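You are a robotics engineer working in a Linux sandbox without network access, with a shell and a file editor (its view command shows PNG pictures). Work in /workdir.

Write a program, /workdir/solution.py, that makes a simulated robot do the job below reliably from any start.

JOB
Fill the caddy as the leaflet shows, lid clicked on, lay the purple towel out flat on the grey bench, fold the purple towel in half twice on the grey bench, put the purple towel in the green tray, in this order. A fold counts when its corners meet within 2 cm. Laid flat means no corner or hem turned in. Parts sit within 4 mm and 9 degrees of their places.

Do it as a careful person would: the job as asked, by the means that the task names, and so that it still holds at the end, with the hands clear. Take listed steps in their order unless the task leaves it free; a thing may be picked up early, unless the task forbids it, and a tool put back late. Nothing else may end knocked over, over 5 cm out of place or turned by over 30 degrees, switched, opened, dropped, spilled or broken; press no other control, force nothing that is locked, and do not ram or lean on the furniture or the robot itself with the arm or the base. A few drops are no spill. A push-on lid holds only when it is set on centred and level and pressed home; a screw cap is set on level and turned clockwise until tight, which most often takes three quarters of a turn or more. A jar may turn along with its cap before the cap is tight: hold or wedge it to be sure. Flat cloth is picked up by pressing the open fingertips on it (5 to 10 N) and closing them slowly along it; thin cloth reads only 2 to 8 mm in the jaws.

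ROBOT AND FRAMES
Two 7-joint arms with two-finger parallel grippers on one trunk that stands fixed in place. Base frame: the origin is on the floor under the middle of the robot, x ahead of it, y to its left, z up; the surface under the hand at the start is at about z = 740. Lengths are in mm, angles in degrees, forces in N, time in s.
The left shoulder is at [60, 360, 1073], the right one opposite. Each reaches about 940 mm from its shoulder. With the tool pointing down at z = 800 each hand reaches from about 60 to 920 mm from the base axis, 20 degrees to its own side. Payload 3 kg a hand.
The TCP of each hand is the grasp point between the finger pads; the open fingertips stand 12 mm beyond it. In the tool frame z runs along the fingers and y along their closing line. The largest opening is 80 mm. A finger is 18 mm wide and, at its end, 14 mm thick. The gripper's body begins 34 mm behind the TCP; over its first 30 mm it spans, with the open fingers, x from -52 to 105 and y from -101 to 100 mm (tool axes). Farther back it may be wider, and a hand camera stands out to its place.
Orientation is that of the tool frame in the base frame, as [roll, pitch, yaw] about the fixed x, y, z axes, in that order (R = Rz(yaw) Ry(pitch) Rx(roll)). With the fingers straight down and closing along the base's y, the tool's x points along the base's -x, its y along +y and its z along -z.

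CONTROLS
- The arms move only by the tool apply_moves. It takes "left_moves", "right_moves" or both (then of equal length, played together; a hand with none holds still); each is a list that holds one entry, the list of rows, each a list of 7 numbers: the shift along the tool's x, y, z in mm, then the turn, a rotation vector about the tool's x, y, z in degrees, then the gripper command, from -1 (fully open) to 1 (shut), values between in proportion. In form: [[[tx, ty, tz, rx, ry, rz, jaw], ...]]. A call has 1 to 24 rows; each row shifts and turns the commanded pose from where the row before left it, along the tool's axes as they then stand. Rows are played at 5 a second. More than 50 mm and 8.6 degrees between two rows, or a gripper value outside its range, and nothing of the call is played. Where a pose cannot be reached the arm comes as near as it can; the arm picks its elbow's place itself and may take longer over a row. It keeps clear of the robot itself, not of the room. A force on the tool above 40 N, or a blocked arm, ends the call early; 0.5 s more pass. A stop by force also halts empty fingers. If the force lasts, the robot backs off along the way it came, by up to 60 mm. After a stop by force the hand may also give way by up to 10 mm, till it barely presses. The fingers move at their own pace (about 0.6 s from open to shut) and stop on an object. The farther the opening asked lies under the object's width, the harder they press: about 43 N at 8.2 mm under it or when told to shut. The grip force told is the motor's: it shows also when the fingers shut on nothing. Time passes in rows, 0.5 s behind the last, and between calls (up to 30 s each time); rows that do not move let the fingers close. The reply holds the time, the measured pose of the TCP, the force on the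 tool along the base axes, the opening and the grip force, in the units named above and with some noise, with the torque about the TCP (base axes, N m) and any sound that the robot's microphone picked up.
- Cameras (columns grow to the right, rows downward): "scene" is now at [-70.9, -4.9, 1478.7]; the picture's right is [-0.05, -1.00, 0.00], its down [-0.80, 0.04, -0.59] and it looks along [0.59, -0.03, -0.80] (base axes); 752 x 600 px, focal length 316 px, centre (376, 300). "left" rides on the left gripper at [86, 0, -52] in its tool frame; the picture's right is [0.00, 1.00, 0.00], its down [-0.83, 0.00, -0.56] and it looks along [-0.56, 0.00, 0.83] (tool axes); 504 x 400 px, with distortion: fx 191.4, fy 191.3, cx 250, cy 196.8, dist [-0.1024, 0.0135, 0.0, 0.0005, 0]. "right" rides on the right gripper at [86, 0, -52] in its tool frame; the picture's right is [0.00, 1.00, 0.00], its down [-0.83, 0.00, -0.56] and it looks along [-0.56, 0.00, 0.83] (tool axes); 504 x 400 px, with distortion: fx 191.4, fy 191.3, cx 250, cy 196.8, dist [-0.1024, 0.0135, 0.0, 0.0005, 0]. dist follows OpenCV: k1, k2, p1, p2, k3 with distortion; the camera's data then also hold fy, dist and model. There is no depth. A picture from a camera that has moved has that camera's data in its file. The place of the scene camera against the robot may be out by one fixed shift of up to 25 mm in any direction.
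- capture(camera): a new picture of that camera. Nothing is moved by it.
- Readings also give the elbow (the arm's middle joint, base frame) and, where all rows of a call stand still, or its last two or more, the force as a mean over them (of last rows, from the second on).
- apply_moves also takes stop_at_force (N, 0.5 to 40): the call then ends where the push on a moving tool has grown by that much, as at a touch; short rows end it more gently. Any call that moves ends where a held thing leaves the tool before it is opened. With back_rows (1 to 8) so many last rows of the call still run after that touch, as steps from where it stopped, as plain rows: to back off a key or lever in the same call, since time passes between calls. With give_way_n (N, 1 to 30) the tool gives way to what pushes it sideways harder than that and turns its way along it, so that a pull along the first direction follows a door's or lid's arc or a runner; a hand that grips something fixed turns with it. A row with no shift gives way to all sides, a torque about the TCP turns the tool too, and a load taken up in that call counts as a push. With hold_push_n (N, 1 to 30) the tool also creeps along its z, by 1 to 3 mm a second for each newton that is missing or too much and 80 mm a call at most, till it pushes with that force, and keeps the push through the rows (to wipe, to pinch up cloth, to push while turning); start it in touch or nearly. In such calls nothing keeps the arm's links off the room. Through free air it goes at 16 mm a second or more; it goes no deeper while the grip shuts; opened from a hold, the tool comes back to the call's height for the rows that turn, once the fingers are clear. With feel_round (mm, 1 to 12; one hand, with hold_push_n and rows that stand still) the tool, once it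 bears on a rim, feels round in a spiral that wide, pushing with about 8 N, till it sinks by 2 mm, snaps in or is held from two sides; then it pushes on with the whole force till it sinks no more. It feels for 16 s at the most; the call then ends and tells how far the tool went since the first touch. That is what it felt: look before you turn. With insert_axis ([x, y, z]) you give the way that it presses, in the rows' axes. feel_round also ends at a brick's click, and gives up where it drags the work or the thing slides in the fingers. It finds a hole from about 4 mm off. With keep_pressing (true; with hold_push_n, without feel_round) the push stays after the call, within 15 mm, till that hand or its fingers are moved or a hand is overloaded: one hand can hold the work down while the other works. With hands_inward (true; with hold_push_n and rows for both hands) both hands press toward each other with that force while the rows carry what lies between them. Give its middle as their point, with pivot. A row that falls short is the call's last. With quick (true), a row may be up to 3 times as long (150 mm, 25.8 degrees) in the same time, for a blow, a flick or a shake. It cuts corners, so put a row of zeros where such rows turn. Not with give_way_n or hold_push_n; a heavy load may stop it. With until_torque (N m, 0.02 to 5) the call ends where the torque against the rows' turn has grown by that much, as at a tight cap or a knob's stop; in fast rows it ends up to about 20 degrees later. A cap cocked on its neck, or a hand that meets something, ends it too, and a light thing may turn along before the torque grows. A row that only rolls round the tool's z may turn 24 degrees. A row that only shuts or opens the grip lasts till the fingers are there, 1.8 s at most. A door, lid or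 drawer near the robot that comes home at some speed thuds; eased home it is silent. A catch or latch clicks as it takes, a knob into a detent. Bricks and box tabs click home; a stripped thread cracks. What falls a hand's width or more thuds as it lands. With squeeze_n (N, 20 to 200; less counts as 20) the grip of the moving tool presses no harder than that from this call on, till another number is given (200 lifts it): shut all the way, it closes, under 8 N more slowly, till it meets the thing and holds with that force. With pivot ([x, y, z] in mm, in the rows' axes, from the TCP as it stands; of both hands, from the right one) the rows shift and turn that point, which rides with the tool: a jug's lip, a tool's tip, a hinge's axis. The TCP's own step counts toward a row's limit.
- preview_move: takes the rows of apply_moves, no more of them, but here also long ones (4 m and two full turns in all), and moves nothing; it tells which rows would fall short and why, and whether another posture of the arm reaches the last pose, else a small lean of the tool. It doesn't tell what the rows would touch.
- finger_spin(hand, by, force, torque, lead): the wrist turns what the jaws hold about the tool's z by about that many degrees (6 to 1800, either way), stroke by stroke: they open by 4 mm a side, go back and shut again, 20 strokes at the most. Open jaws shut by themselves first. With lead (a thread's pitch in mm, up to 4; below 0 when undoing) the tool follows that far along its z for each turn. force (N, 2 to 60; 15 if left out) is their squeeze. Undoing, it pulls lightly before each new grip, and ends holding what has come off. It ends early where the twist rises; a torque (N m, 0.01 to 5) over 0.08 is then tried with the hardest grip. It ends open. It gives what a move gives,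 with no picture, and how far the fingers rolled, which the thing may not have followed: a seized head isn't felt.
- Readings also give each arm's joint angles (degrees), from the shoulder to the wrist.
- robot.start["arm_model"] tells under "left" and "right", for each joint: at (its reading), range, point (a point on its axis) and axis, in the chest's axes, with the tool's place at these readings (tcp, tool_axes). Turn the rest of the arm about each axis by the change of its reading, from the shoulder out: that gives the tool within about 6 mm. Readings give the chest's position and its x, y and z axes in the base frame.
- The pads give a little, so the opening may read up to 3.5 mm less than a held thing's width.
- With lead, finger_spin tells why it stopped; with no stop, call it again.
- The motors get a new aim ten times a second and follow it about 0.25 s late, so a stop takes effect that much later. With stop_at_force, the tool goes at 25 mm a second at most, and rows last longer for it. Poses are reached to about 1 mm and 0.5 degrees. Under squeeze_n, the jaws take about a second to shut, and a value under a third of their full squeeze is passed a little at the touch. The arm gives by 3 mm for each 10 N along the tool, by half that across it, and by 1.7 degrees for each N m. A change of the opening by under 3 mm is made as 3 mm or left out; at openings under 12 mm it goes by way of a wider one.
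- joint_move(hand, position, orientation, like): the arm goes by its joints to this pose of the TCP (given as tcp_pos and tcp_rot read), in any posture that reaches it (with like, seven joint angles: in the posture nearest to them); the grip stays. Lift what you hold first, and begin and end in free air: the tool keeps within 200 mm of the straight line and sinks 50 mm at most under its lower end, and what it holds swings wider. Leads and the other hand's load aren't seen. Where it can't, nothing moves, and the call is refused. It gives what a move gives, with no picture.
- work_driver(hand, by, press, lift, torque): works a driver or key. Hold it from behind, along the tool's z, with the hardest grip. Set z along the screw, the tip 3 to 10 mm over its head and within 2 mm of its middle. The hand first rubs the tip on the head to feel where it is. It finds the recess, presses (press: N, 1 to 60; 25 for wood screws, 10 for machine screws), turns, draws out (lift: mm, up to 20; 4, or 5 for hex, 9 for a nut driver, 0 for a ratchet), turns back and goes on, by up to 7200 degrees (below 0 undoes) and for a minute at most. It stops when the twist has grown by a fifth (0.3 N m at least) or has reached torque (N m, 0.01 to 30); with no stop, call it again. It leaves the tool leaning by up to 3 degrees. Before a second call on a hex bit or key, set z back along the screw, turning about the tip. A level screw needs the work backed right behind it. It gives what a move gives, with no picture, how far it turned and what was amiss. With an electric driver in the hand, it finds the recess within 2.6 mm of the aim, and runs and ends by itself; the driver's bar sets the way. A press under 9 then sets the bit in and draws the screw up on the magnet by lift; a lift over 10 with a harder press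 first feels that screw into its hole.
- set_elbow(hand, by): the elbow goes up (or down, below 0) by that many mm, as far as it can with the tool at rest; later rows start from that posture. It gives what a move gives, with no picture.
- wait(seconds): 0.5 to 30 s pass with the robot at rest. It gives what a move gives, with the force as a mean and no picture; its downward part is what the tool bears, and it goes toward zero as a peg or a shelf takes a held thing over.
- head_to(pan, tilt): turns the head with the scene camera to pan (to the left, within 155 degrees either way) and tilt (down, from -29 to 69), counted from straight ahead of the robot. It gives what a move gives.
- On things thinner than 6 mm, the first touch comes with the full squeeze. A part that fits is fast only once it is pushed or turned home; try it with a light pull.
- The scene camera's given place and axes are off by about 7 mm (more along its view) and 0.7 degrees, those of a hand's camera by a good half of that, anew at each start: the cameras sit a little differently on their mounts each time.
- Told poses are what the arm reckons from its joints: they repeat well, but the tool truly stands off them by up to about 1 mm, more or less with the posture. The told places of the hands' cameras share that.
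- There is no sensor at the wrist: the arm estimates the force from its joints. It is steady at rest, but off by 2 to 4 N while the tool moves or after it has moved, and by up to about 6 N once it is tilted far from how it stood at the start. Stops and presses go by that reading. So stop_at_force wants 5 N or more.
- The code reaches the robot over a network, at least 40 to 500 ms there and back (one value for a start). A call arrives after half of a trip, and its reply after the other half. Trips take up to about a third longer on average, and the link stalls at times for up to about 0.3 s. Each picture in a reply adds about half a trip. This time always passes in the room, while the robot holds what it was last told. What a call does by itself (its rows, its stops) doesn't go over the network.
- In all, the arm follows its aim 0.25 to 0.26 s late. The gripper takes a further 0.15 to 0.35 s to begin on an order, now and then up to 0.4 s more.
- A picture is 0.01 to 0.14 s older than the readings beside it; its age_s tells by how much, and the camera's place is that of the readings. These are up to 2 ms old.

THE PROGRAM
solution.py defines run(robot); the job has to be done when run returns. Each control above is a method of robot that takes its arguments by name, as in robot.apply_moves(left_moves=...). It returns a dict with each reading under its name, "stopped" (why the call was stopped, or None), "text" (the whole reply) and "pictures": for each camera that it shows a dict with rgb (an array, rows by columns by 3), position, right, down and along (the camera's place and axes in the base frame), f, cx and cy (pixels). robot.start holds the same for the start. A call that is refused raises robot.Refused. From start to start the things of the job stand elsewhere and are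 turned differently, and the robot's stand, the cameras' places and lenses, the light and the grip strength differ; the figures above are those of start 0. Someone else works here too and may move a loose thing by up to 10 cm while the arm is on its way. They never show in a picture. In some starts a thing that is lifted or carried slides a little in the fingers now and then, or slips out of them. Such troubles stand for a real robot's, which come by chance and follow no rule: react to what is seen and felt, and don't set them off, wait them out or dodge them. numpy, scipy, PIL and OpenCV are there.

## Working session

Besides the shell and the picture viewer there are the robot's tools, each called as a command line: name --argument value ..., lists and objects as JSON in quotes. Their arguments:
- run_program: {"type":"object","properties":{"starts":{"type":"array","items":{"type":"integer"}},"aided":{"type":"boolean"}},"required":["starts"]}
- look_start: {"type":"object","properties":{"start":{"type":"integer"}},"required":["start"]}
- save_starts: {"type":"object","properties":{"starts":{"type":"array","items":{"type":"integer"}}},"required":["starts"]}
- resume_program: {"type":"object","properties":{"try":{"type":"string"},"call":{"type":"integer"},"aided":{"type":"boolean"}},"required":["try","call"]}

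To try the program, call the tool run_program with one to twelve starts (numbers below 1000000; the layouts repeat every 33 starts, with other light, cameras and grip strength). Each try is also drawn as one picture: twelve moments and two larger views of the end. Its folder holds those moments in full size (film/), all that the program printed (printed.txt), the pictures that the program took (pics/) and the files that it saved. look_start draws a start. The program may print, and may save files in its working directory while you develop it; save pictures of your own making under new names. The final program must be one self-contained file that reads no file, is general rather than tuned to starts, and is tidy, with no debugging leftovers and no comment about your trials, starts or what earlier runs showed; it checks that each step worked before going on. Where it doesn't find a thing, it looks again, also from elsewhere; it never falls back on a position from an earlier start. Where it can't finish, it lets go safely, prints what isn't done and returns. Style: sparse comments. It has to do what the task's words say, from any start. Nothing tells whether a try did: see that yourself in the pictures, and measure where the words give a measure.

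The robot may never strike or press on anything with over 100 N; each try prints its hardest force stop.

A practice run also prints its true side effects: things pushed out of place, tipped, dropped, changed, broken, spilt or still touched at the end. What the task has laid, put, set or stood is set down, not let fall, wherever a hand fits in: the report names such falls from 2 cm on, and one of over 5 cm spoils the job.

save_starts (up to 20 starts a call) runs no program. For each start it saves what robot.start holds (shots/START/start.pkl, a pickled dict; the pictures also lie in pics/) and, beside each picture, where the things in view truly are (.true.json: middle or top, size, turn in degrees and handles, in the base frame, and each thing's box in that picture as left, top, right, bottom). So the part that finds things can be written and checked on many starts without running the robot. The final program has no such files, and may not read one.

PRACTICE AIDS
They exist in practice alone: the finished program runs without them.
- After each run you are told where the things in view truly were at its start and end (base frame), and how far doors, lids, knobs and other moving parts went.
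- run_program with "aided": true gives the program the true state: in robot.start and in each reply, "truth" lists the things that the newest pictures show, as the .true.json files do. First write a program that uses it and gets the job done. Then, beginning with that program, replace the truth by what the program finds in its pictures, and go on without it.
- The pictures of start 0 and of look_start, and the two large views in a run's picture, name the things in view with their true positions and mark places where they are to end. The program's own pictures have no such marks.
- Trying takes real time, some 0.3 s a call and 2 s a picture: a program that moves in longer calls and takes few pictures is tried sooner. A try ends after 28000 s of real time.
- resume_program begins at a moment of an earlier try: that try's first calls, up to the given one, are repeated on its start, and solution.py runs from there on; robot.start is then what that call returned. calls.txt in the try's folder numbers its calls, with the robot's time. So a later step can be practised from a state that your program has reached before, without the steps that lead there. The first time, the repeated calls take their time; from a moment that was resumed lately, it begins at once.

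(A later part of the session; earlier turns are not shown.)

```bash
cd /workdir; cat src/70_towel.py
```

```text
# ---------------------------------------------------------------- the towel

LENGTH, WIDTH = 320.0, 278.0
PURPLE, GREEN = (268, 22, 0.17), (140, 32, 0.11)
FROM_HEM, FROM_SIDE = 27.0, 22.0


class Slip(Exception):
    """The cloth is not in the fingers."""


class Patch:
    """The outline of something flat, anticlockwise and in steps of 2 mm, with the smallest box round it."""

    def __init__(self, edge):
        edge = ndimage.gaussian_filter1d(edge, 1.0, axis=0, mode="wrap")
        edge = edge if cv2.contourArea(edge.astype(np.float32), True) > 0 else edge[::-1]
        edge = np.vstack([edge, edge[:1]])
        run = vec(0, np.cumsum(np.linalg.norm(np.diff(edge, axis=0), axis=1)))
        self.edge = np.stack([np.interp(np.arange(0, run[-1], 2), run, axis) for axis in edge.T], 1)
        self.frame(wrap(cv2.minAreaRect(self.edge.astype(np.float32))[2], 90))

    def frame(self, yaw):
        self.yaw, self.axes = yaw, yawed(yaw)[:2, :2]
        local = self.edge @ self.axes
        self.low, self.high = np.percentile(local, 2, axis=0), np.percentile(local, 98, axis=0)
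        self.size, self.centre = self.high - self.low, self.axes @ (self.low + self.high) / 2
        return self

    def side(self, outward):
        """The middle of the side that faces that way, going by the middle part of it."""
        along = (self.edge - self.centre) @ outward
        near = (np.abs((self.edge - self.centre) @ across(outward)) < 35) & (along > 0)
        return self.centre + outward * (np.median(along[near]) if near.any() else along.max())

    def bluntness(self):
        """How far the outline stays away from the corners of its box."""
        local = self.edge @ self.axes
        return max(np.linalg.norm(local - corner, axis=1).min() for corner in itertools.product(*zip(self.low, self.high)))

    def corners(self):
        """For each square corner: how far along the outline it lies, its point, and the heading that halves it."""
        ahead, behind = (np.roll(self.edge, k, 0) - self.edge for k in (-16, 16))
        angles = np.degrees(np.arctan2(behind[:, 1], behind[:, 0]) - np.arctan2(ahead[:, 1], ahead[:, 0])) % 360
        found = []
        for i in np.flatnonzero((angles == ndimage.minimum_filter1d(angles, 31, mode="wrap")) & (np.abs(angles - 90) < 35)):
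            arms = [self.edge.take(i + sense * np.arange(4, 22), 0, mode="wrap") for sense in (1, -1)]
            ways = [unit(arm[-6:].mean(0) - arm[:6].mean(0)) for arm in arms]
            if abs(ways[0] @ ways[1]) < 0.6:
                normals = np.array([across(way) for way in ways])
                point = np.linalg.solve(normals, [arm.mean(0) @ normal for arm, normal in zip(arms, normals)])
                if norm(point - self.edge[i]) < 10:
                    found.append((2.0 * i, point, heading(ways[0] + ways[1])))
        return found

    def near_corners(self):
        """The left and the right corner of a short hem that lies open towards the robot, or None."""
        pairs = []
        for (start, left, left_inward), (end, right, right_inward) in itertools.permutations(self.corners(), 2):
            excess, askew = (end - start) % (2 * len(self.edge)) - WIDTH, wrap(heading(left - right) - 90)
            if abs(excess) < 30 and norm(left - right) > 180 and abs(askew) < 60:
                pairs.append((abs(excess) + abs(askew) / 3, (left, left_inward), (right, right_inward)))
        return min(pairs, key=lambda pair: pair[0])[1:] if pairs else None


class Folding:
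    """Spreads the towel beside the board, folds it twice and draws it into the tray."""

    V = dict(lay=(42, 45, 20), lay_sweep=0, land=(55, 50, 25), shifts=(11, 8), sweep1=1, stop=50, sweep2=1, lean2=25, out=8, inset=35, press=7)

    def __init__(self, rig, room):
        self.rig, self.room, self.hands = rig, room, (rig.left, rig.right)
        board = room.floors["board"].hull
        self.near, self.board_edge = board[:, 0].min() + 5, board[:, 1].max()
        self.middle = self.board_edge + 18 + WIDTH / 2
        self.towel = self.tray = None

    def choose_lane(self):
        """Between the board and the tray, and not too near the right shoulder."""
        spare = self.see_tray().edge[:, 1].min() - self.board_edge - WIDTH
        wish = max(18, self.rig.right.chain.shoulder[1] + 150 - self.board_edge)
        self.middle = self.board_edge + max(6, min(wish, spare - 20, spare / 2)) + WIDTH / 2

    # -------- looking

    def observe(self, hand, colour, centre, height, level):
        """The outline of the largest thing of a colour, looking again until the whole of it shows."""
        self.room.park(self.hands[hand is self.rig.left])
        for step in ((0, 0), (0, 0), (0, 120), (100, -60), (0, 0)):
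            eye = vec(centre + step, BENCH + height)
            view = self.room.look_from(hand, [eye_at(eye, down(yaw, 20)) for yaw in (0, -25 * hand.chain.side)])
            for blob in blobs(view.coloured(*colour), 1500)[:1]:
                patch = Patch(view.on_level(outline(blob), BENCH + level))
                around = patch.centre + 1.06 * (patch.edge - patch.centre)
                if view.shows(np.c_[around, np.full(len(around), BENCH + level)]).all():
                    return patch
                centre = patch.centre
            height = min(height + 60, 440)
        return None

    def see_towel(self, centre, height=340, level=5, hand=None):
        self.towel = self.observe(hand or self.rig.right, PURPLE, centre, height, level)
        if self.towel is None:
            raise Trouble("the towel is not to be seen")
        return self.towel

    def see_tray(self):
        centre = self.tray.centre if self.tray else vec(self.near + 165, self.middle + 330)
        for height in (330, 420):
            tray = self.observe(self.rig.left, GREEN, centre, height, 17)
            if tray and np.abs(np.sort(tray.size) - [210, 250]).max() < 18:
                self.tray = tray
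                return tray
        raise Trouble("the tray is not to be seen")

    def unmoved(self, hand):
        view = hand.look()
        edge = self.towel.edge
        normals = np.array([unit(across(step)) for step in np.roll(edge, -4, 0) - np.roll(edge, 4, 0)])
        inside = np.c_[edge + 14 * normals, np.full(len(edge), BENCH + 6)]
        inside = inside[view.shows(inside) & (np.linalg.norm(inside[:, :2] - view.tool.p[:2], axis=1) < 150)]
        return len(inside) > 10 and view.sample(view.coloured(*PURPLE), view.pixels(inside)[None]).mean() > 0.85

    # -------- holding

    @staticmethod
    def above(hand, pose, height):
        """A pose that much higher, and far enough from the shoulder for the elbow's range."""
        away = pose.p[:2] - hand.chain.shoulder[:2]
        return pose.shifted(vec(unit(away) * max(0, 340 - norm(away)), height))

    def pinch(self, grasps, opening, force, rows, drift=0.0):
        """Presses the open fingers on the cloth and closes them slowly, if it still lies where it was seen."""
        for hand in self.hands:
            if hand not in grasps:
                self.room.park(hand)
        for hand, grasp in reversed(grasps.items()):
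            hand.jaws(opening)
            self.room.travel(hand, self.above(hand, grasp, 95), [grasp.shifted(20 * UP), grasp])
        if not self.unmoved(self.hands[self.rig.right in grasps]):
            raise Slip
        self.rig.move({hand: [grasp.shifted(20 * UP), grasp] for hand, grasp in grasps.items()}, mm=25)
        shares = vec(np.zeros(4), np.arange(1, rows + 1) / rows, 1, 1)
        ways = {hand: [(grasp.shifted(share * drift + 0.1 * (i % 2) * grasp.R[:, 0]), opening * (1 - share)) for i, share in enumerate(shares)]
                for hand, grasp in grasps.items()}
        if self.rig.move(ways, hold_push_n=force)["stopped"]:
            self.rig.move({hand: [(hand.aim, 0)] * 3 for hand in grasps})
        self.carry({hand: [hand.aim.at_height(BENCH + 45)] for hand in grasps}, 15)

    def carry(self, ways, mm):
        if self.rig.move(ways, mm=mm)["stopped"] or any(hand.gap < 1.3 for hand in ways):
            raise Slip

    def let_go(self, hands, opening):
        self.rig.move({hand: [(hand.aim, opening)] * 3 + [self.above(hand, hand.aim, 70)] for hand in hands}, mm=25)

    def take_corners(self, corners):
        grasps = {}
        for hand, (point, inward) in zip(self.hands, corners):
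            ahead = inward + 45 * hand.chain.side
            along = ahead - 90 * hand.chain.side
            grasps[hand] = Pose(vec(point + FROM_HEM * toward(ahead) + FROM_SIDE * toward(along), BENCH + 19), down(along))
        self.pinch(grasps, 40, self.V["press"], 12)

    def abreast(self, stations, shifts=(0.0, 0.0)):
        """Ways for both hands along the towel's sides; a station is an x, a height and a lean."""
        ways = {}
        for hand, shift in zip(self.hands, shifts):
            y = self.middle + hand.chain.side * (WIDTH / 2 - FROM_SIDE + 2) + shift
            ways[hand] = [Pose([x, y, BENCH + z], turn([0, lean, 0]) @ down(-90 * hand.chain.side)) for x, z, lean in stations]
        return ways

    @staticmethod
    def drape(x, sense, length, lean=0):
        """The way on which the hanging towel's lower hem brushes the bench near x and comes to trail behind."""
        return [(x + sense * on, LENGTH + 15 - drop, lean * (on > 65)) for on, drop in ((0, 0), (15, 35), (65, 50), (length, length - 15))]

    def drop_hem(self, x, shifts, sweep):
        """Opens the fingers in the air, and strokes the hem down towards x."""
        self.rig.move({hand: [(hand.aim, 60)] * 3 for hand in self.hands})
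        if sweep:
            self.rig.move(self.abreast([(x + 35, sweep + 8, 12), (x - 15, sweep, 5)], shifts), mm=15)
        self.rig.move({hand: [self.above(hand, hand.aim, 70)] for hand in self.hands}, mm=25)

    def trail(self, hand):
        """Lays the towel down by the one corner that is held, so that its hems come into view."""
        side = hand.chain.side
        way = [(330, -30, 1160), (300, -15, 1110), (35, 115, BENCH + 22)]
        hand.move(*[Pose([self.near + x, self.middle + side * y, z], down(-60 * side)) for x, y, z in way], mm=25)
        self.let_go([hand], 45)

    def recover(self):
        """Sets down whatever the fingers still hold."""
        holding = [hand for hand in self.hands if hand.opening == 0 and hand.gap > 1.3]
        for hand in self.hands:
            if hand not in holding:
                hand.move((hand.aim.shifted(40 * UP), 45))
                self.room.park(hand)
        if len(holding) == 1 and holding[0].aim.p[2] > BENCH + 130:
            self.trail(holding[0])
        elif holding:
            self.rig.move({hand: [hand.aim.at_height(BENCH + 40)] for hand in holding}, mm=20)
            self.let_go(holding, 45)

    # -------- the steps

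    def lies_flat(self, towel):
        return np.abs(towel.size - [LENGTH + 5, WIDTH + 4]).max() < 12 and towel.bluntness() < 18 and area(towel.edge) > 0.96 * LENGTH * WIDTH

    def spread(self, towel):
        corners = towel.near_corners()
        if corners is None:
            return self.shake_out(towel)
        self.take_corners(corners)
        on, height, lean = self.V["lay"]
        end = self.near + on
        way = self.drape(end + 315, -1, 315)[:3] + [(end, height, lean)]
        self.carry(self.abreast([(end + 130, LENGTH + 15, 0), way[0]]), 32)
        self.carry(self.abreast(way[1:]), 20)
        self.drop_hem(self.near, (0, 0), self.V["lay_sweep"])

    def shake_out(self, towel):
        """Where no hem lies open: draws the towel out by one corner, or by its nearest point."""
        tip = towel.edge[towel.edge[:, 0].argmin()]
        _, point, inward = min(towel.corners(), key=lambda corner: corner[1][0], default=(0, tip, heading(towel.centre - tip)))
        hand = self.hands[point[1] < towel.centre[1]]
        self.pinch({hand: Pose(vec(point + 30 * toward(inward), BENCH + 19), down(wrap(inward + 90, 180)))}, 40, 7, 12)
        self.trail(hand)

    def lower_corners(self, x):
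        """The left and the right corner of the half that lies on the bench, if they lie open near x."""
        view = self.rig.right.look()
        found = [Patch(view.on_level(outline(blob), BENCH + 6)).edge for blob in blobs(view.coloured(*PURPLE), 300)]
        edge = np.vstack([np.empty((0, 2)), *found])
        edge = edge[(np.abs(edge[:, 0] - x) < 60) & (np.abs(edge[:, 1] - self.middle) < WIDTH / 2 + 40)]
        if len(edge) < 100:
            return None
        hem = edge[np.abs(edge[:, 1] - self.middle) < WIDTH / 2 - 25]
        line = np.polyfit(hem[:, 1], hem[:, 0], 1)
        sides = [np.percentile(edge[edge[:, 0] < np.polyval(line, edge[:, 1]) + 35, 1], share) for share in (96, 4)]
        corners = np.c_[np.polyval(line, sides), sides]
        whole = all(np.linalg.norm(edge - corner, axis=1).min() < 10 for corner in corners) and abs(norm(corners[0] - corners[1]) - WIDTH) < 14
        return corners if whole and np.abs(corners[:, 0] - x).max() < 16 else None

    def fold_across(self, towel):
        """Hangs the towel by its near corners, lays one half down and brings the held hem back over it."""
        corners = towel.near_corners()
        if corners is None:
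            raise Slip
        self.take_corners(corners)
        x = self.near + 68
        self.carry(self.abreast([(x + 15, 120, 0)]), 25)
        for _ in range(3):
            way = self.drape(x, 1, 210)
            self.carry(self.abreast(way[:1]), 25)
            self.carry(self.abreast(way[1:]), 20)
            corners = self.lower_corners(x + 12)
            if corners is not None:
                break
        else:
            corners = np.array([[x + 12, self.middle]] * 2)
        hem, aside = corners.mean(0) - [0, self.middle]
        # The upper half is set off to the right, for it will lie on the inside of the second fold.
        shifts = aside - np.array(self.V["shifts"])
        on, height, lean = self.V["land"]
        self.carry(self.abreast([(hem + 160, 132, 5), (hem + 100, 100, 12), (hem + on, height, lean)], shifts), 20)
        self.drop_hem(hem, shifts, self.V["sweep1"])

    def fold_along(self, towel):
        """Carries the left end of the strip over to the right one."""
        hand, way = self.rig.right, -towel.axes[:, 1]
        end = towel.side(-way)

        def station(on, z, lean, yaw=0):
            return Pose(vec(end + on * way, BENCH + z), turn(vec(-lean * across(way), 0)) @ down(towel.yaw + yaw))

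        self.pinch({hand: station(33 - self.V["out"], 21, 6)}, 60, 8, 17, vec(30 * way, 0))
        stop, lean = WIDTH + 3 - self.V["stop"], self.V["lean2"]
        self.carry({hand: [station(90, 95, 0), station(WIDTH / 2, 110, 0.4 * lean), station(stop - 25, 85, 0.8 * lean), station(stop, 50, lean)]}, 20)
        hand.move(*[(hand.aim, 40)] * 3)
        if self.V["sweep2"]:
            hand.move(station(stop + 5, self.V["sweep2"], 10), station(stop + 70, self.V["sweep2"], 10), mm=15)
        hand.move(hand.aim.shifted(60 * UP), mm=25)

    def draw_in(self, towel, tray):
        """Takes the pack by its second fold and draws it over the tray's rim."""
        hand, way, inward = self.rig.left, towel.axes[:, 1], tray.axes[:, 1]
        grip = towel.side(way) - self.V["inset"] * way
        self.pinch({hand: Pose(vec(grip, BENCH + 34), down(towel.yaw))}, 70, 8, 14)
        rim = tray.size[1] / 2
        way = [(0, 60), (24, 38)] if (tray.centre - grip) @ inward < rim else [(-rim, 60), (0, 60), (24, 38)]
        self.carry({hand: [hand.aim.at_height(BENCH + 60)] + [Pose(vec(tray.centre + on * inward, BENCH + z), down(tray.yaw)) for on, z in way]}, 18)
        self.let_go([hand], 45)

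    def attempt(self, step, *things):
        try:
            step(*things)
            return True
        except Slip:
            self.recover()
            return False

    def run(self):
        self.choose_lane()
        lane, half = vec(self.near + LENGTH / 2, self.middle), vec(self.near + 160, self.middle)
        towel = self.see_towel(lane)
        for _ in range(5):
            if not self.lies_flat(towel):
                self.attempt(self.spread, towel)
                towel = self.see_towel(lane)
            elif self.attempt(self.fold_across, towel):
                towel = self.see_towel(half, 260, 8)
                if np.abs(towel.size - [LENGTH / 2, WIDTH]).max() < 35:
                    break
            else:
                towel = self.see_towel(lane)
        else:
            raise Trouble("the towel could not be laid flat and folded")
        for _ in range(4):
            self.attempt(self.fold_along, towel)
            towel = self.see_towel(towel.centre - [0, 60], 260, 10)
            if towel.size[1] < WIDTH - 30:
                break
        for _ in range(3):
            self.attempt(self.draw_in, towel, self.see_tray())
            towel = self.see_towel(self.tray.centre, 300, 14, self.rig.left)
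            if np.all(np.abs((towel.edge - self.tray.centre) @ self.tray.axes) < self.tray.size / 2):
                return
        raise Trouble("the towel does not lie in the tray")
```

```bash
cd /workdir; cat src/30_view.py src/40_room.py src/45_search.py
```

```text
# ---------------------------------------------------------------- pictures

# Hue and saturation, or a range of saturations.
COLOURS = {"wood": (36, 0.47), "cream": (22, 0.14), "white": (45, 0.05), "leaf": (122, 0.19), "mint": (142, 0.28), "amber": (38, 0.66),
           "pink": (338, 0.18), "maroon": (5, 0.28), "red": (347, 0.60), "blue": (216, 0.28, 0.65)}
PALE = ("cream", "white")


class Piece:
    """A convex piece of a thing, or a flat mark on it."""

    def __init__(self, points, colour=None):
        self.points, self.colour = points, colour
        self.solid = np.ptp(points[:, 2]) > 0.5
        if self.solid:
            self.faces = np.unique(ConvexHull(points).equations.round(3), axis=0)

    def hides(self, pose, eye, points):
        back = pose.inv()
        eye = back(eye)
        rays = back(points) - eye
        lengths = np.linalg.norm(rays, axis=1)
        slope = rays / lengths[:, None] @ self.faces[:, :3].T
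        cuts = -(self.faces[:, :3] @ eye + self.faces[:, 3]) / np.where(slope == 0, 1e-9, slope)
        enter, leave = np.where(slope < 0, cuts, 0).max(1), np.where(slope >= 0, cuts, np.inf).min(1)
        return (enter < leave) & (enter < lengths - 4)


FINGER = [Piece(cuboid(9, 7, -9, 11) + [0, 7, 0]), Piece(np.vstack([cuboid(9, 7, -6) + [0, 10, 0], cuboid(11, 10, -26, -36) + [0, 17, 0]]))]
PALM = Piece(cuboid(21, 130, -35, -70))


class View:
    """One picture of a hand camera. The hand's mount correction is applied to its told place."""

    def __init__(self, picture, hand, tool, gap):
        self.hand, self.tool = hand, tool
        self.told = Pose(picture["position"], Rotation.from_matrix(np.array([picture[k] for k in ("right", "down", "along")]).T).as_matrix())
        self.matrix = np.array([[picture["f"], 0, picture["cx"]], [0, picture.get("fy", picture["f"]), picture["cy"]], [0, 0, 1]], float)
        self.dist = np.array(picture.get("dist", np.zeros(5)), float)
        self.gripper = [(PALM, tool)] + [(piece, tool * Pose([0, side * gap / 2, 0], yawed(90 - 90 * side))) for side in (1, -1) for piece in FINGER]
        rgb = cv2.GaussianBlur(picture["rgb"].astype(np.float32), (0, 0), 0.6)
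        self.rgb = rgb * self.white_balance(rgb)
        self.hue, self.sat, self.val = cv2.split(cv2.cvtColor(cv2.GaussianBlur(self.rgb, (0, 0), 0.7) / 255, cv2.COLOR_RGB2HSV))
        self.maps = {}

    @staticmethod
    def white_balance(rgb):
        """Takes the commonest near-neutral tint for grey."""
        samples = rgb[:260:4, ::4].reshape(-1, 3) + 1
        tints = np.log(samples) - np.log(samples).mean(1, keepdims=True)
        grey = np.zeros(3)
        for spread in (0.25, 0.12, 0.07):
            weights = np.exp(-((tints - grey) ** 2).sum(1) / spread ** 2) * (samples.mean(1) > 25) + 1e-9
            grey = weights @ tints / weights.sum()
        return np.exp(-grey).astype(np.float32)

    def likeness(self, colour):
        if colour not in self.maps:
            hue, *depths = COLOURS[colour]
            angle, sat = np.radians(self.hue - hue), np.clip(self.sat, depths[0], depths[-1])
            depth, tint = self.sat * np.cos(angle) - sat, self.sat * np.sin(angle)
            self.maps[colour] = 1 / (1 + ((depth / (0.05 + 0.27 * sat)) ** 2 + (tint / (0.045 + 0.12 * sat)) ** 2) ** 2)
        return self.maps[colour]

    def camera(self, mount=None):
        mount = self.hand.mount if mount is None else mount
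        return self.told * Pose(mount[:3], turn(mount[3:]))

    def rays(self, points, mount=None):
        local = self.camera(mount).inv()(points)
        return np.clip(local[..., :2] / np.maximum(local[..., 2:], 1), -2.5, 2.5)

    def pixels(self, points, mount=None):
        x, y = np.moveaxis(self.rays(points, mount), -1, 0)
        k1, k2, p1, p2, k3 = self.dist
        r = x * x + y * y
        gain = 1 + r * (k1 + r * (k2 + r * k3))
        x, y = x * gain + 2 * p1 * x * y + p2 * (r + 2 * x * x), y * gain + p1 * (r + 2 * y * y) + 2 * p2 * x * y
        return np.stack([x, y], -1) * self.matrix.diagonal()[:2] + self.matrix[:2, 2]

    def on_level(self, pixels, z):
        flat = cv2.undistortPointsIter(np.asarray(pixels, float).reshape(-1, 1, 2), self.matrix, self.dist, None, None, (3, 30, 1e-4))[:, 0]
        camera = self.camera()
        rays = np.c_[flat, np.ones(len(flat))] @ camera.R.T
        return (camera.p + rays * ((z - camera.p[2]) / np.minimum(rays[:, 2:], -0.05)))[:, :2]

    @staticmethod
    def sample(image, pixels):
        return cv2.remap(np.asarray(image, np.float32), np.asarray(pixels, np.float32), None, cv2.INTER_LINEAR, borderMode=cv2.BORDER_REPLICATE)

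    def shows(self, points, screens=()):
        """Which points are in the picture, and not behind the gripper or the screens."""
        pixels, eye = self.pixels(points), self.camera().p
        seen = np.all((pixels > 3) & (pixels < np.array(self.val.shape[::-1]) - 4), axis=-1)
        for piece, pose in [*self.gripper, *screens]:
            seen &= ~piece.hides(pose, eye, points)
        return seen

    def coloured(self, hue, spread, sat=0.25, val=0.08):
        return (np.abs(wrap(self.hue - hue)) < spread) & (self.sat > sat) & (self.val > val)

    def contour(self, piece, pose, screens):
        """Visible points on a piece's outline, with the outward directions in the picture."""
        corners = pose(piece.points)
        corners = corners[hull_order(self.rays(corners))]
        corners = np.vstack([corners, corners[:1]])
        run = vec(0, np.cumsum(np.linalg.norm(np.diff(self.pixels(corners), axis=0), axis=1) + 1e-6))
        count = int(np.clip(run[-1] / 3, 12, 110))
        stations = (np.arange(count) + 0.5) * run[-1] / count
        points, ahead = (np.stack([np.interp(at, run, axis) for axis in corners.T], 1) for at in (stations, stations + 0.2))
        tangent = self.pixels(ahead) - self.pixels(points)
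        normals = tangent[:, ::-1] * [1, -1] / (np.linalg.norm(tangent, axis=1, keepdims=True) + 1e-9)
        margin = 1.2 * normals @ self.camera().R[:, :2].T
        screens = [screen for screen in screens if screen[0] is not piece]
        seen = self.shows(np.vstack([points + margin, points - margin]), screens).reshape(2, -1).all(0)
        return points[seen], normals[seen], count

    def edges(self, piece, points, normals, reach):
        """Along each normal: how far off the likeliest edge of the piece lies, in pixels, and how well it fits."""
        span = np.ceil(np.clip(reach * self.matrix[0, 0] / norm(points.mean(0) - self.camera().p), 1.5, 14))
        steps = np.arange(-span - 2, span + 2.1, 0.5)
        lines = self.pixels(points)[:, None] + normals[:, None] * steps[:, None]
        sideways = normals[:, None, ::-1] * [1, -1]
        profile = np.log(sum(self.sample(self.rgb, lines + k * sideways) for k in (-1, 0, 1)) / 3 + 12)
        change = profile[:, :-8] - profile[:, 8:]
        merit = np.minimum(np.linalg.norm(change, axis=2) / 0.22, 1)
        if piece.colour:
            inside = self.sample(self.likeness(piece.colour), lines)
            merit *= inside[:, :-8] * (change.sum(2) > 0 if piece.colour in PALE else 1 - 0.6 * inside[:, 8:])
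        profile = np.exp(profile)
        slope = np.linalg.norm(profile[:, 2:] - profile[:, :-2], axis=2)
        before, here, after = slope[:, 2:-4], slope[:, 3:-3], slope[:, 4:-2]
        peaks = (here >= before) & (here >= after)
        ranks = peaks * merit * np.sqrt(here) * np.exp(-(steps[4:-4] / span) ** 2)
        best = np.arange(len(points)), ranks.argmax(1)
        shift = 0.25 * (before - after)[best] / np.minimum((before + after - 2 * here)[best], -1e-6)
        return steps[4:-4][best[1]] + np.clip(shift, -0.5, 0.5), merit[best] * peaks[best]


def blobs(mask, least):
    labels, count = ndimage.label(mask)
    sizes = np.bincount(labels.ravel(), minlength=count + 1)
    return [labels == i for i in np.argsort(-sizes) if i and sizes[i] >= least]


def outline(mask):
    contours = cv2.findContours(mask.astype(np.uint8), cv2.RETR_EXTERNAL, cv2.CHAIN_APPROX_NONE)[0]
    return max(contours, key=len)[:, 0].astype(float)


def area(polygon):
    return float(cv2.contourArea(np.asarray(polygon, np.float32)))


def fit(pieces, pose, views, spread, screens=(), anchor=None, reaches=(6, 3, 1.5, 1), calibrate=False):
    """Draws a thing's outlines onto the edges in the views. Returns its pose and the share of the outline that was found.

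    spread is how far it may move along and about the anchor's axes; calibrate corrects the camera's mount too."""
    anchor = anchor or Pose(pose.p)
    hand, local = views[0].hand, anchor.inv() * pose
    spread = vec(spread, [4, 4, 4, 0.4, 0.4, 0.4] if calibrate else [])
    x, score = vec(np.zeros(6), hand.mount if calibrate else []), 0.0

    def placed(x):
        return anchor * Pose(x[:3], turn(x[3:6])) * local

    for reach in reaches:
        pose, seen, merits, whole = placed(x), [], [], 0
        hiding = [*screens, *((piece, pose) for piece in pieces if piece.solid)]
        for view in views:
            found = []
            for piece in pieces:
                points, normals, count = view.contour(piece, pose, hiding)
                whole += count
                if len(points):
                    offsets, merit = view.edges(piece, points, normals, reach)
                    found.append(np.c_[pose.inv()(points), normals, view.pixels(points) + normals * offsets[:, None]])
                    merits.append(merit)
            if found:
                seen.append((view, np.vstack(found)))
        if not seen:
            return pose, 0.0

        def misses(x):
            return np.hstack([((view.pixels(placed(x)(found[:, :3]), x[6:] if calibrate else None) - found[:, 5:]) * found[:, 3:5]).sum(1)
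                              for view, found in seen])

        merit, miss = np.hstack(merits), misses(x)
        slopes = np.stack([(misses(x + 0.01 * e) - miss) / 0.01 for e in np.eye(len(x))], 1)
        step = np.zeros(len(x))
        for tolerance in (reach + 0.5, 0.5 * reach + 0.4, 0.3 * reach + 0.4, 0.2 * reach + 0.4):
            weighted = slopes.T * (merit / (1 + ((miss + slopes @ step) / tolerance) ** 2))
            step = -np.linalg.solve(weighted @ slopes + np.diag(spread ** -2), weighted @ miss + x / spread ** 2)
        x = x + step
        score = float((merit * (np.abs(miss + slopes @ step) < 1.5)).sum() / max(len(merit), 0.3 * whole))
        if calibrate:
            hand.mount = x[6:]
    return placed(x), score


# ---------------------------------------------------------------- keeping clear

GRIPPER_BODY = np.vstack([lattice((-24, 24), (-102, 102), (-34, -34)), lattice((-31, 31), (-102, 102), (-62, -62)),
                          lattice((-54, -26), (-20, 20), (-44, -44)), lattice((70, 110), (-20, 20), (-43, -43)),
                          lattice((30, 112), (-20, 20), (-68, -68)), lattice((-54, -54), (-20, 20), (-90, -50)), ring(52, -100), ring(60, -150), ring(55, -240)])
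TAME = 40.0


@functools.lru_cache(64)
def gripper_points(opening):
    finger = np.vstack([lattice((-w, w), (0, thick), (z, z), step=5) for z, w, thick in ((TIP, 9, 14), (-8, 11, 17), (-28, 13, 26))])
    finger[:, 1] += opening / 2
    return np.vstack([finger, finger * [1, -1, 1], GRIPPER_BODY])


class Prism:
    """The space under some points."""

    def __init__(self, points):
        self.hull = points[hull_order(points), :2]
        self.top = float(points[:, 2].max())
        self.centre = self.hull.mean(0)
        self.radius = float(np.linalg.norm(self.hull - self.centre, axis=1).max())
        sides = [unit(across(a - b)) for a, b in zip(self.hull, np.roll(self.hull, -1, 0))]
        self.normals = np.array(sides + [toward(angle) for angle in range(0, 360, 45)])
        self.offsets = (self.hull @ self.normals.T).max(0)

    def aside(self, points):
        return (self.normals @ points[:, :2].T - self.offsets[:, None]).max(0)

    def near(self, points, within):
        return points[(np.abs(points[:, 0] - self.centre[0]) < self.radius + within) & (np.abs(points[:, 1] - self.centre[1]) < self.radius + within)]

    def distance(self, points, most=30.0):
        points = self.near(points[points[:, 2] < self.top + most], most)
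        return float(np.maximum(self.aside(points), points[:, 2] - self.top).min(initial=most))


class Room:
    """What is known to stand about, and ways for the hands that keep clear of it."""

    def __init__(self, rig):
        self.rig = rig
        right = rig.right
        self.wall = min(-540.0, right.pose(gripper_points(80))[:, 1].min() - 15, right.chain.outermost(right.joints) - 15)
        self.floors, self.seen = {}, {}
        self.things = {"robot": [Prism(ring(70, 1150) + vec(chain.shoulder[:2], 0)) for chain in rig.chains.values()]}

    def note(self, thing, pose):
        thing.pose = pose
        solids = [piece for piece in thing.pieces if piece.solid]
        self.seen[thing.name] = [(piece, pose) for piece in solids]
        self.things[thing.name] = [Prism(pose(piece.points)) for piece in solids]

    def forget(self, name):
        self.things.pop(name, None)
        self.seen.pop(name, None)

    def screens(self, *but):
        return [screen for name, screens in self.seen.items() if name not in but for screen in screens]

    def level(self, places):
        """The height of what a thing at these places would lie on."""
        return np.max([np.full(len(places), BENCH)] + [(floor.aside(places) < 0) * floor.top for floor in self.floors.values()], axis=0)

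    def obstacles(self, but=()):
        return [prism for name, prisms in self.things.items() if name not in but for prism in prisms]

    def clearance(self, points, but=()):
        if points[:, 2].min() < BENCH + 1 or any(floor.distance(points, 2) < 1 for floor in self.floors.values()):
            return -1.0
        return min([points[:, 1].min() - self.wall - 4] + [prism.distance(points) for prism in self.obstacles(but)])

    def headroom(self, poses, body, margin, but=()):
        """The lowest height at which the tool can pass over these poses; infinite if it would meet the wall."""
        way = poses[:1] + [step for a, b in zip(poses, poses[1:]) for step in a.steps_to(b, a.count_to(b, 12, 6))]
        points = np.vstack([pose.at_height(0)(body) for pose in way])
        if points[:, 1].min() < min(self.wall + 5, poses[0](body)[:, 1].min() - 1 if poses[1:] else np.inf):
            return np.inf
        height = BENCH + margin - points[:, 2].min()
        for prism in self.obstacles(but) + list(self.floors.values()):
            near = prism.near(points, 10)
            height = max(height, prism.top + margin - near[prism.aside(near) < 10, 2].min(initial=np.inf))
        return height

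    def twist(self, hand, postures):
        """How contorted the arm gets in these postures; infinite if it cannot take them or would touch the wall."""
        chain = hand.chain
        if postures is None or any(chain.slack(q) < 1.5 or (chain.side < 0 and chain.outermost(q) < self.wall + 8) for q in postures):
            return np.inf
        return max(max(abs(q[2]), abs(q[4]) - 55) for q in postures)

    def posture_for(self, hand, poses):
        """The least contorted posture from which these poses can be passed, and its twist."""
        best = None, np.inf
        for inward in (0, 60, 120, 220):
            q = hand.chain.posture(poses[0], inward)
            if q is not None and best[1] > abs(q[2]):
                best = min(best, (q, self.twist(hand, hand.chain.follow(q, poses[1:]))), key=lambda one: one[1])
            if best[1] < TAME:
                break
        return best

    def travel(self, hand, goal, then=(), margin=25.0, but=(), mm=45.0):
        """Goes up, over and down to a pose, in a posture from which the poses in then can be reached."""
        chain, start = hand.chain, hand.aim
        body = np.vstack([gripper_points(hand.opening), hand.load])
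        for bends in ([], [Pose(start.p, goal.R)], [Pose(goal.p, start.R)]):
            height = self.headroom([start, *bends, goal], body, margin, but)
            if height < np.inf:
                way = [pose.at_height(max(height, pose.p[2])) for pose in (start, *bends, goal)] + [goal]
                if self.twist(hand, chain.follow(hand.joints, way + list(then))) < TAME:
                    return hand.move(*way, mm=mm)
        for limit, lift in itertools.product((TAME, 180), (0, 45, 100, 160)):
            height = max(self.headroom([pose], body, margin, but) for pose in (start, goal)) + lift
            if height == np.inf:
                break
            risen, over = (pose.at_height(max(height, pose.p[2])) for pose in (start, goal))
            rise, (q, twist) = chain.follow(hand.joints, [risen]), self.posture_for(hand, [over, goal, *then])
            if rise is None or twist > limit:
                continue
            sweep = np.linspace(rise[-1], q, 30)
            if all(self.clearance(chain.forward(p)[0](body), but) > 0.7 * margin for p in sweep) and self.twist(hand, sweep) < np.inf:
                replies = [hand.move(risen, mm=mm), hand.swing(over, q)]
                if replies[1]:
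                    replies.append(hand.move(goal, mm=mm))
                    return next((reply for reply in replies if reply["stopped"]), replies[-1])
                start = hand.aim
        raise Trouble(f"the {hand.name} hand cannot reach {goal.p.round()}")

    def park(self, hand):
        self.travel(hand, Pose([430, hand.chain.side * 340, 1040], down(0)))

    def look_from(self, hand, poses):
        """Takes a picture from the first of these poses that can be reached, or from higher up."""
        body = np.vstack([gripper_points(hand.opening), hand.load])
        for pose in poses:
            height = self.headroom([pose], body, 15)
            if height < np.inf:
                try:
                    self.travel(hand, pose.at_height(max(height, pose.p[2])), margin=15)
                except Trouble:
                    continue
                return hand.look()
        raise Trouble(f"the {hand.name} hand cannot get to a place to look from")


def eye_at(point, R):
    """The tool's pose that brings its camera to this point."""
    return Pose(point - R @ [86, 0, -52], R)


# ---------------------------------------------------------------- finding things

class Thing:
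    """Its frame stands in the middle of its foot."""

    def __init__(self, name, pieces):
        self.name, self.pieces, self.pose = name, pieces, None
        self.points = np.vstack([piece.points for piece in pieces])
        self.height = float(self.points[:, 2].max())
        self.middle = vec(0, 0, self.height / 2)

    def stencils(self, rest, cell):
        """For each coloured piece: its colour, its height, and a stencil that answers to it as seen from above."""
        half = int(np.abs(rest(self.points)[:, :2]).max() / cell) + 6
        covered = np.zeros((2 * half + 1, 2 * half + 1), np.uint8)
        for piece in sorted(self.pieces, key=lambda piece: (-rest(piece.points)[:, 2].max(), piece.solid)):
            points = rest(piece.points)
            whole = cv2.fillConvexPoly(covered * 0, ((points[hull_order(points), :2] / cell + half) * 16).astype(np.int32), 1, cv2.LINE_8, 4)
            inside, around = whole & ~covered, cv2.dilate(whole, np.ones((9, 9))) - cv2.dilate(whole, np.ones((3, 3)))
            covered |= whole
            if piece.colour and inside.sum() > 0.3 * whole.sum():
                yield piece.colour, round(points[:, 2].mean() / 3) * 3, (inside / inside.sum() - 0.8 * around / around.sum()).astype(np.float32)

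    def search(self, views, room, turns, spread, cell=2.5):
        """The likeliest pose of the thing lying or standing in one of these ways, and how well it fits."""
        grid = np.stack(np.meshgrid(np.arange(250, 740, cell), np.arange(-650, 200, cell)), -1)
        floor = room.level(grid.reshape(-1, 2)).reshape(grid.shape[:2])
        maps, rests = {}, [Pose(-vec((R @ self.middle)[:2], (self.points @ R.T)[:, 2].min()), R) for R in turns]

        def evidence(colour, height):
            total, count = 0, 0
            for view in views:
                pixels = view.pixels(np.dstack([grid, floor + height]))
                within = np.all((pixels > 0) & (pixels < [view.val.shape[1], 0.82 * view.val.shape[0]]), axis=-1)
                light = np.clip(view.val / np.percentile(view.val, 80) - 0.5, 0, 1) if colour in PALE else 1
                total, count = total + within * view.sample(view.likeness(colour) * light, pixels), count + within
            return (total / np.maximum(count, 1)).astype(np.float32)

        best, which = np.full(floor.shape, -1.0), np.zeros(floor.shape, int)
        for i, rest in enumerate(rests):
            answer = 0
            for colour, height, stencil in self.stencils(rest, cell):
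                if (colour, height) not in maps:
                    maps[colour, height] = evidence(colour, height)
                answer = answer + cv2.filter2D(maps[colour, height], -1, stencil)
            best, which = np.maximum(best, answer), np.where(answer > best, i, which)
        for _, pose in room.screens(self.name, "caddy", "jar" if self.name == "lid" else ""):
            best[np.linalg.norm(grid - pose.p[:2], axis=-1) < 12] = -1
        found = []
        for _ in range(3):
            at = np.unravel_index(best.argmax(), best.shape)
            pose = rests[which[at]].shifted(vec(grid[at], floor[at]))
            found.append(fit(self.pieces, pose, views, spread, room.screens(self.name), Pose(pose(self.middle))))
            best[np.linalg.norm(grid - grid[at], axis=-1) < 18] = -1
        return max(found, key=lambda one: one[1])
```

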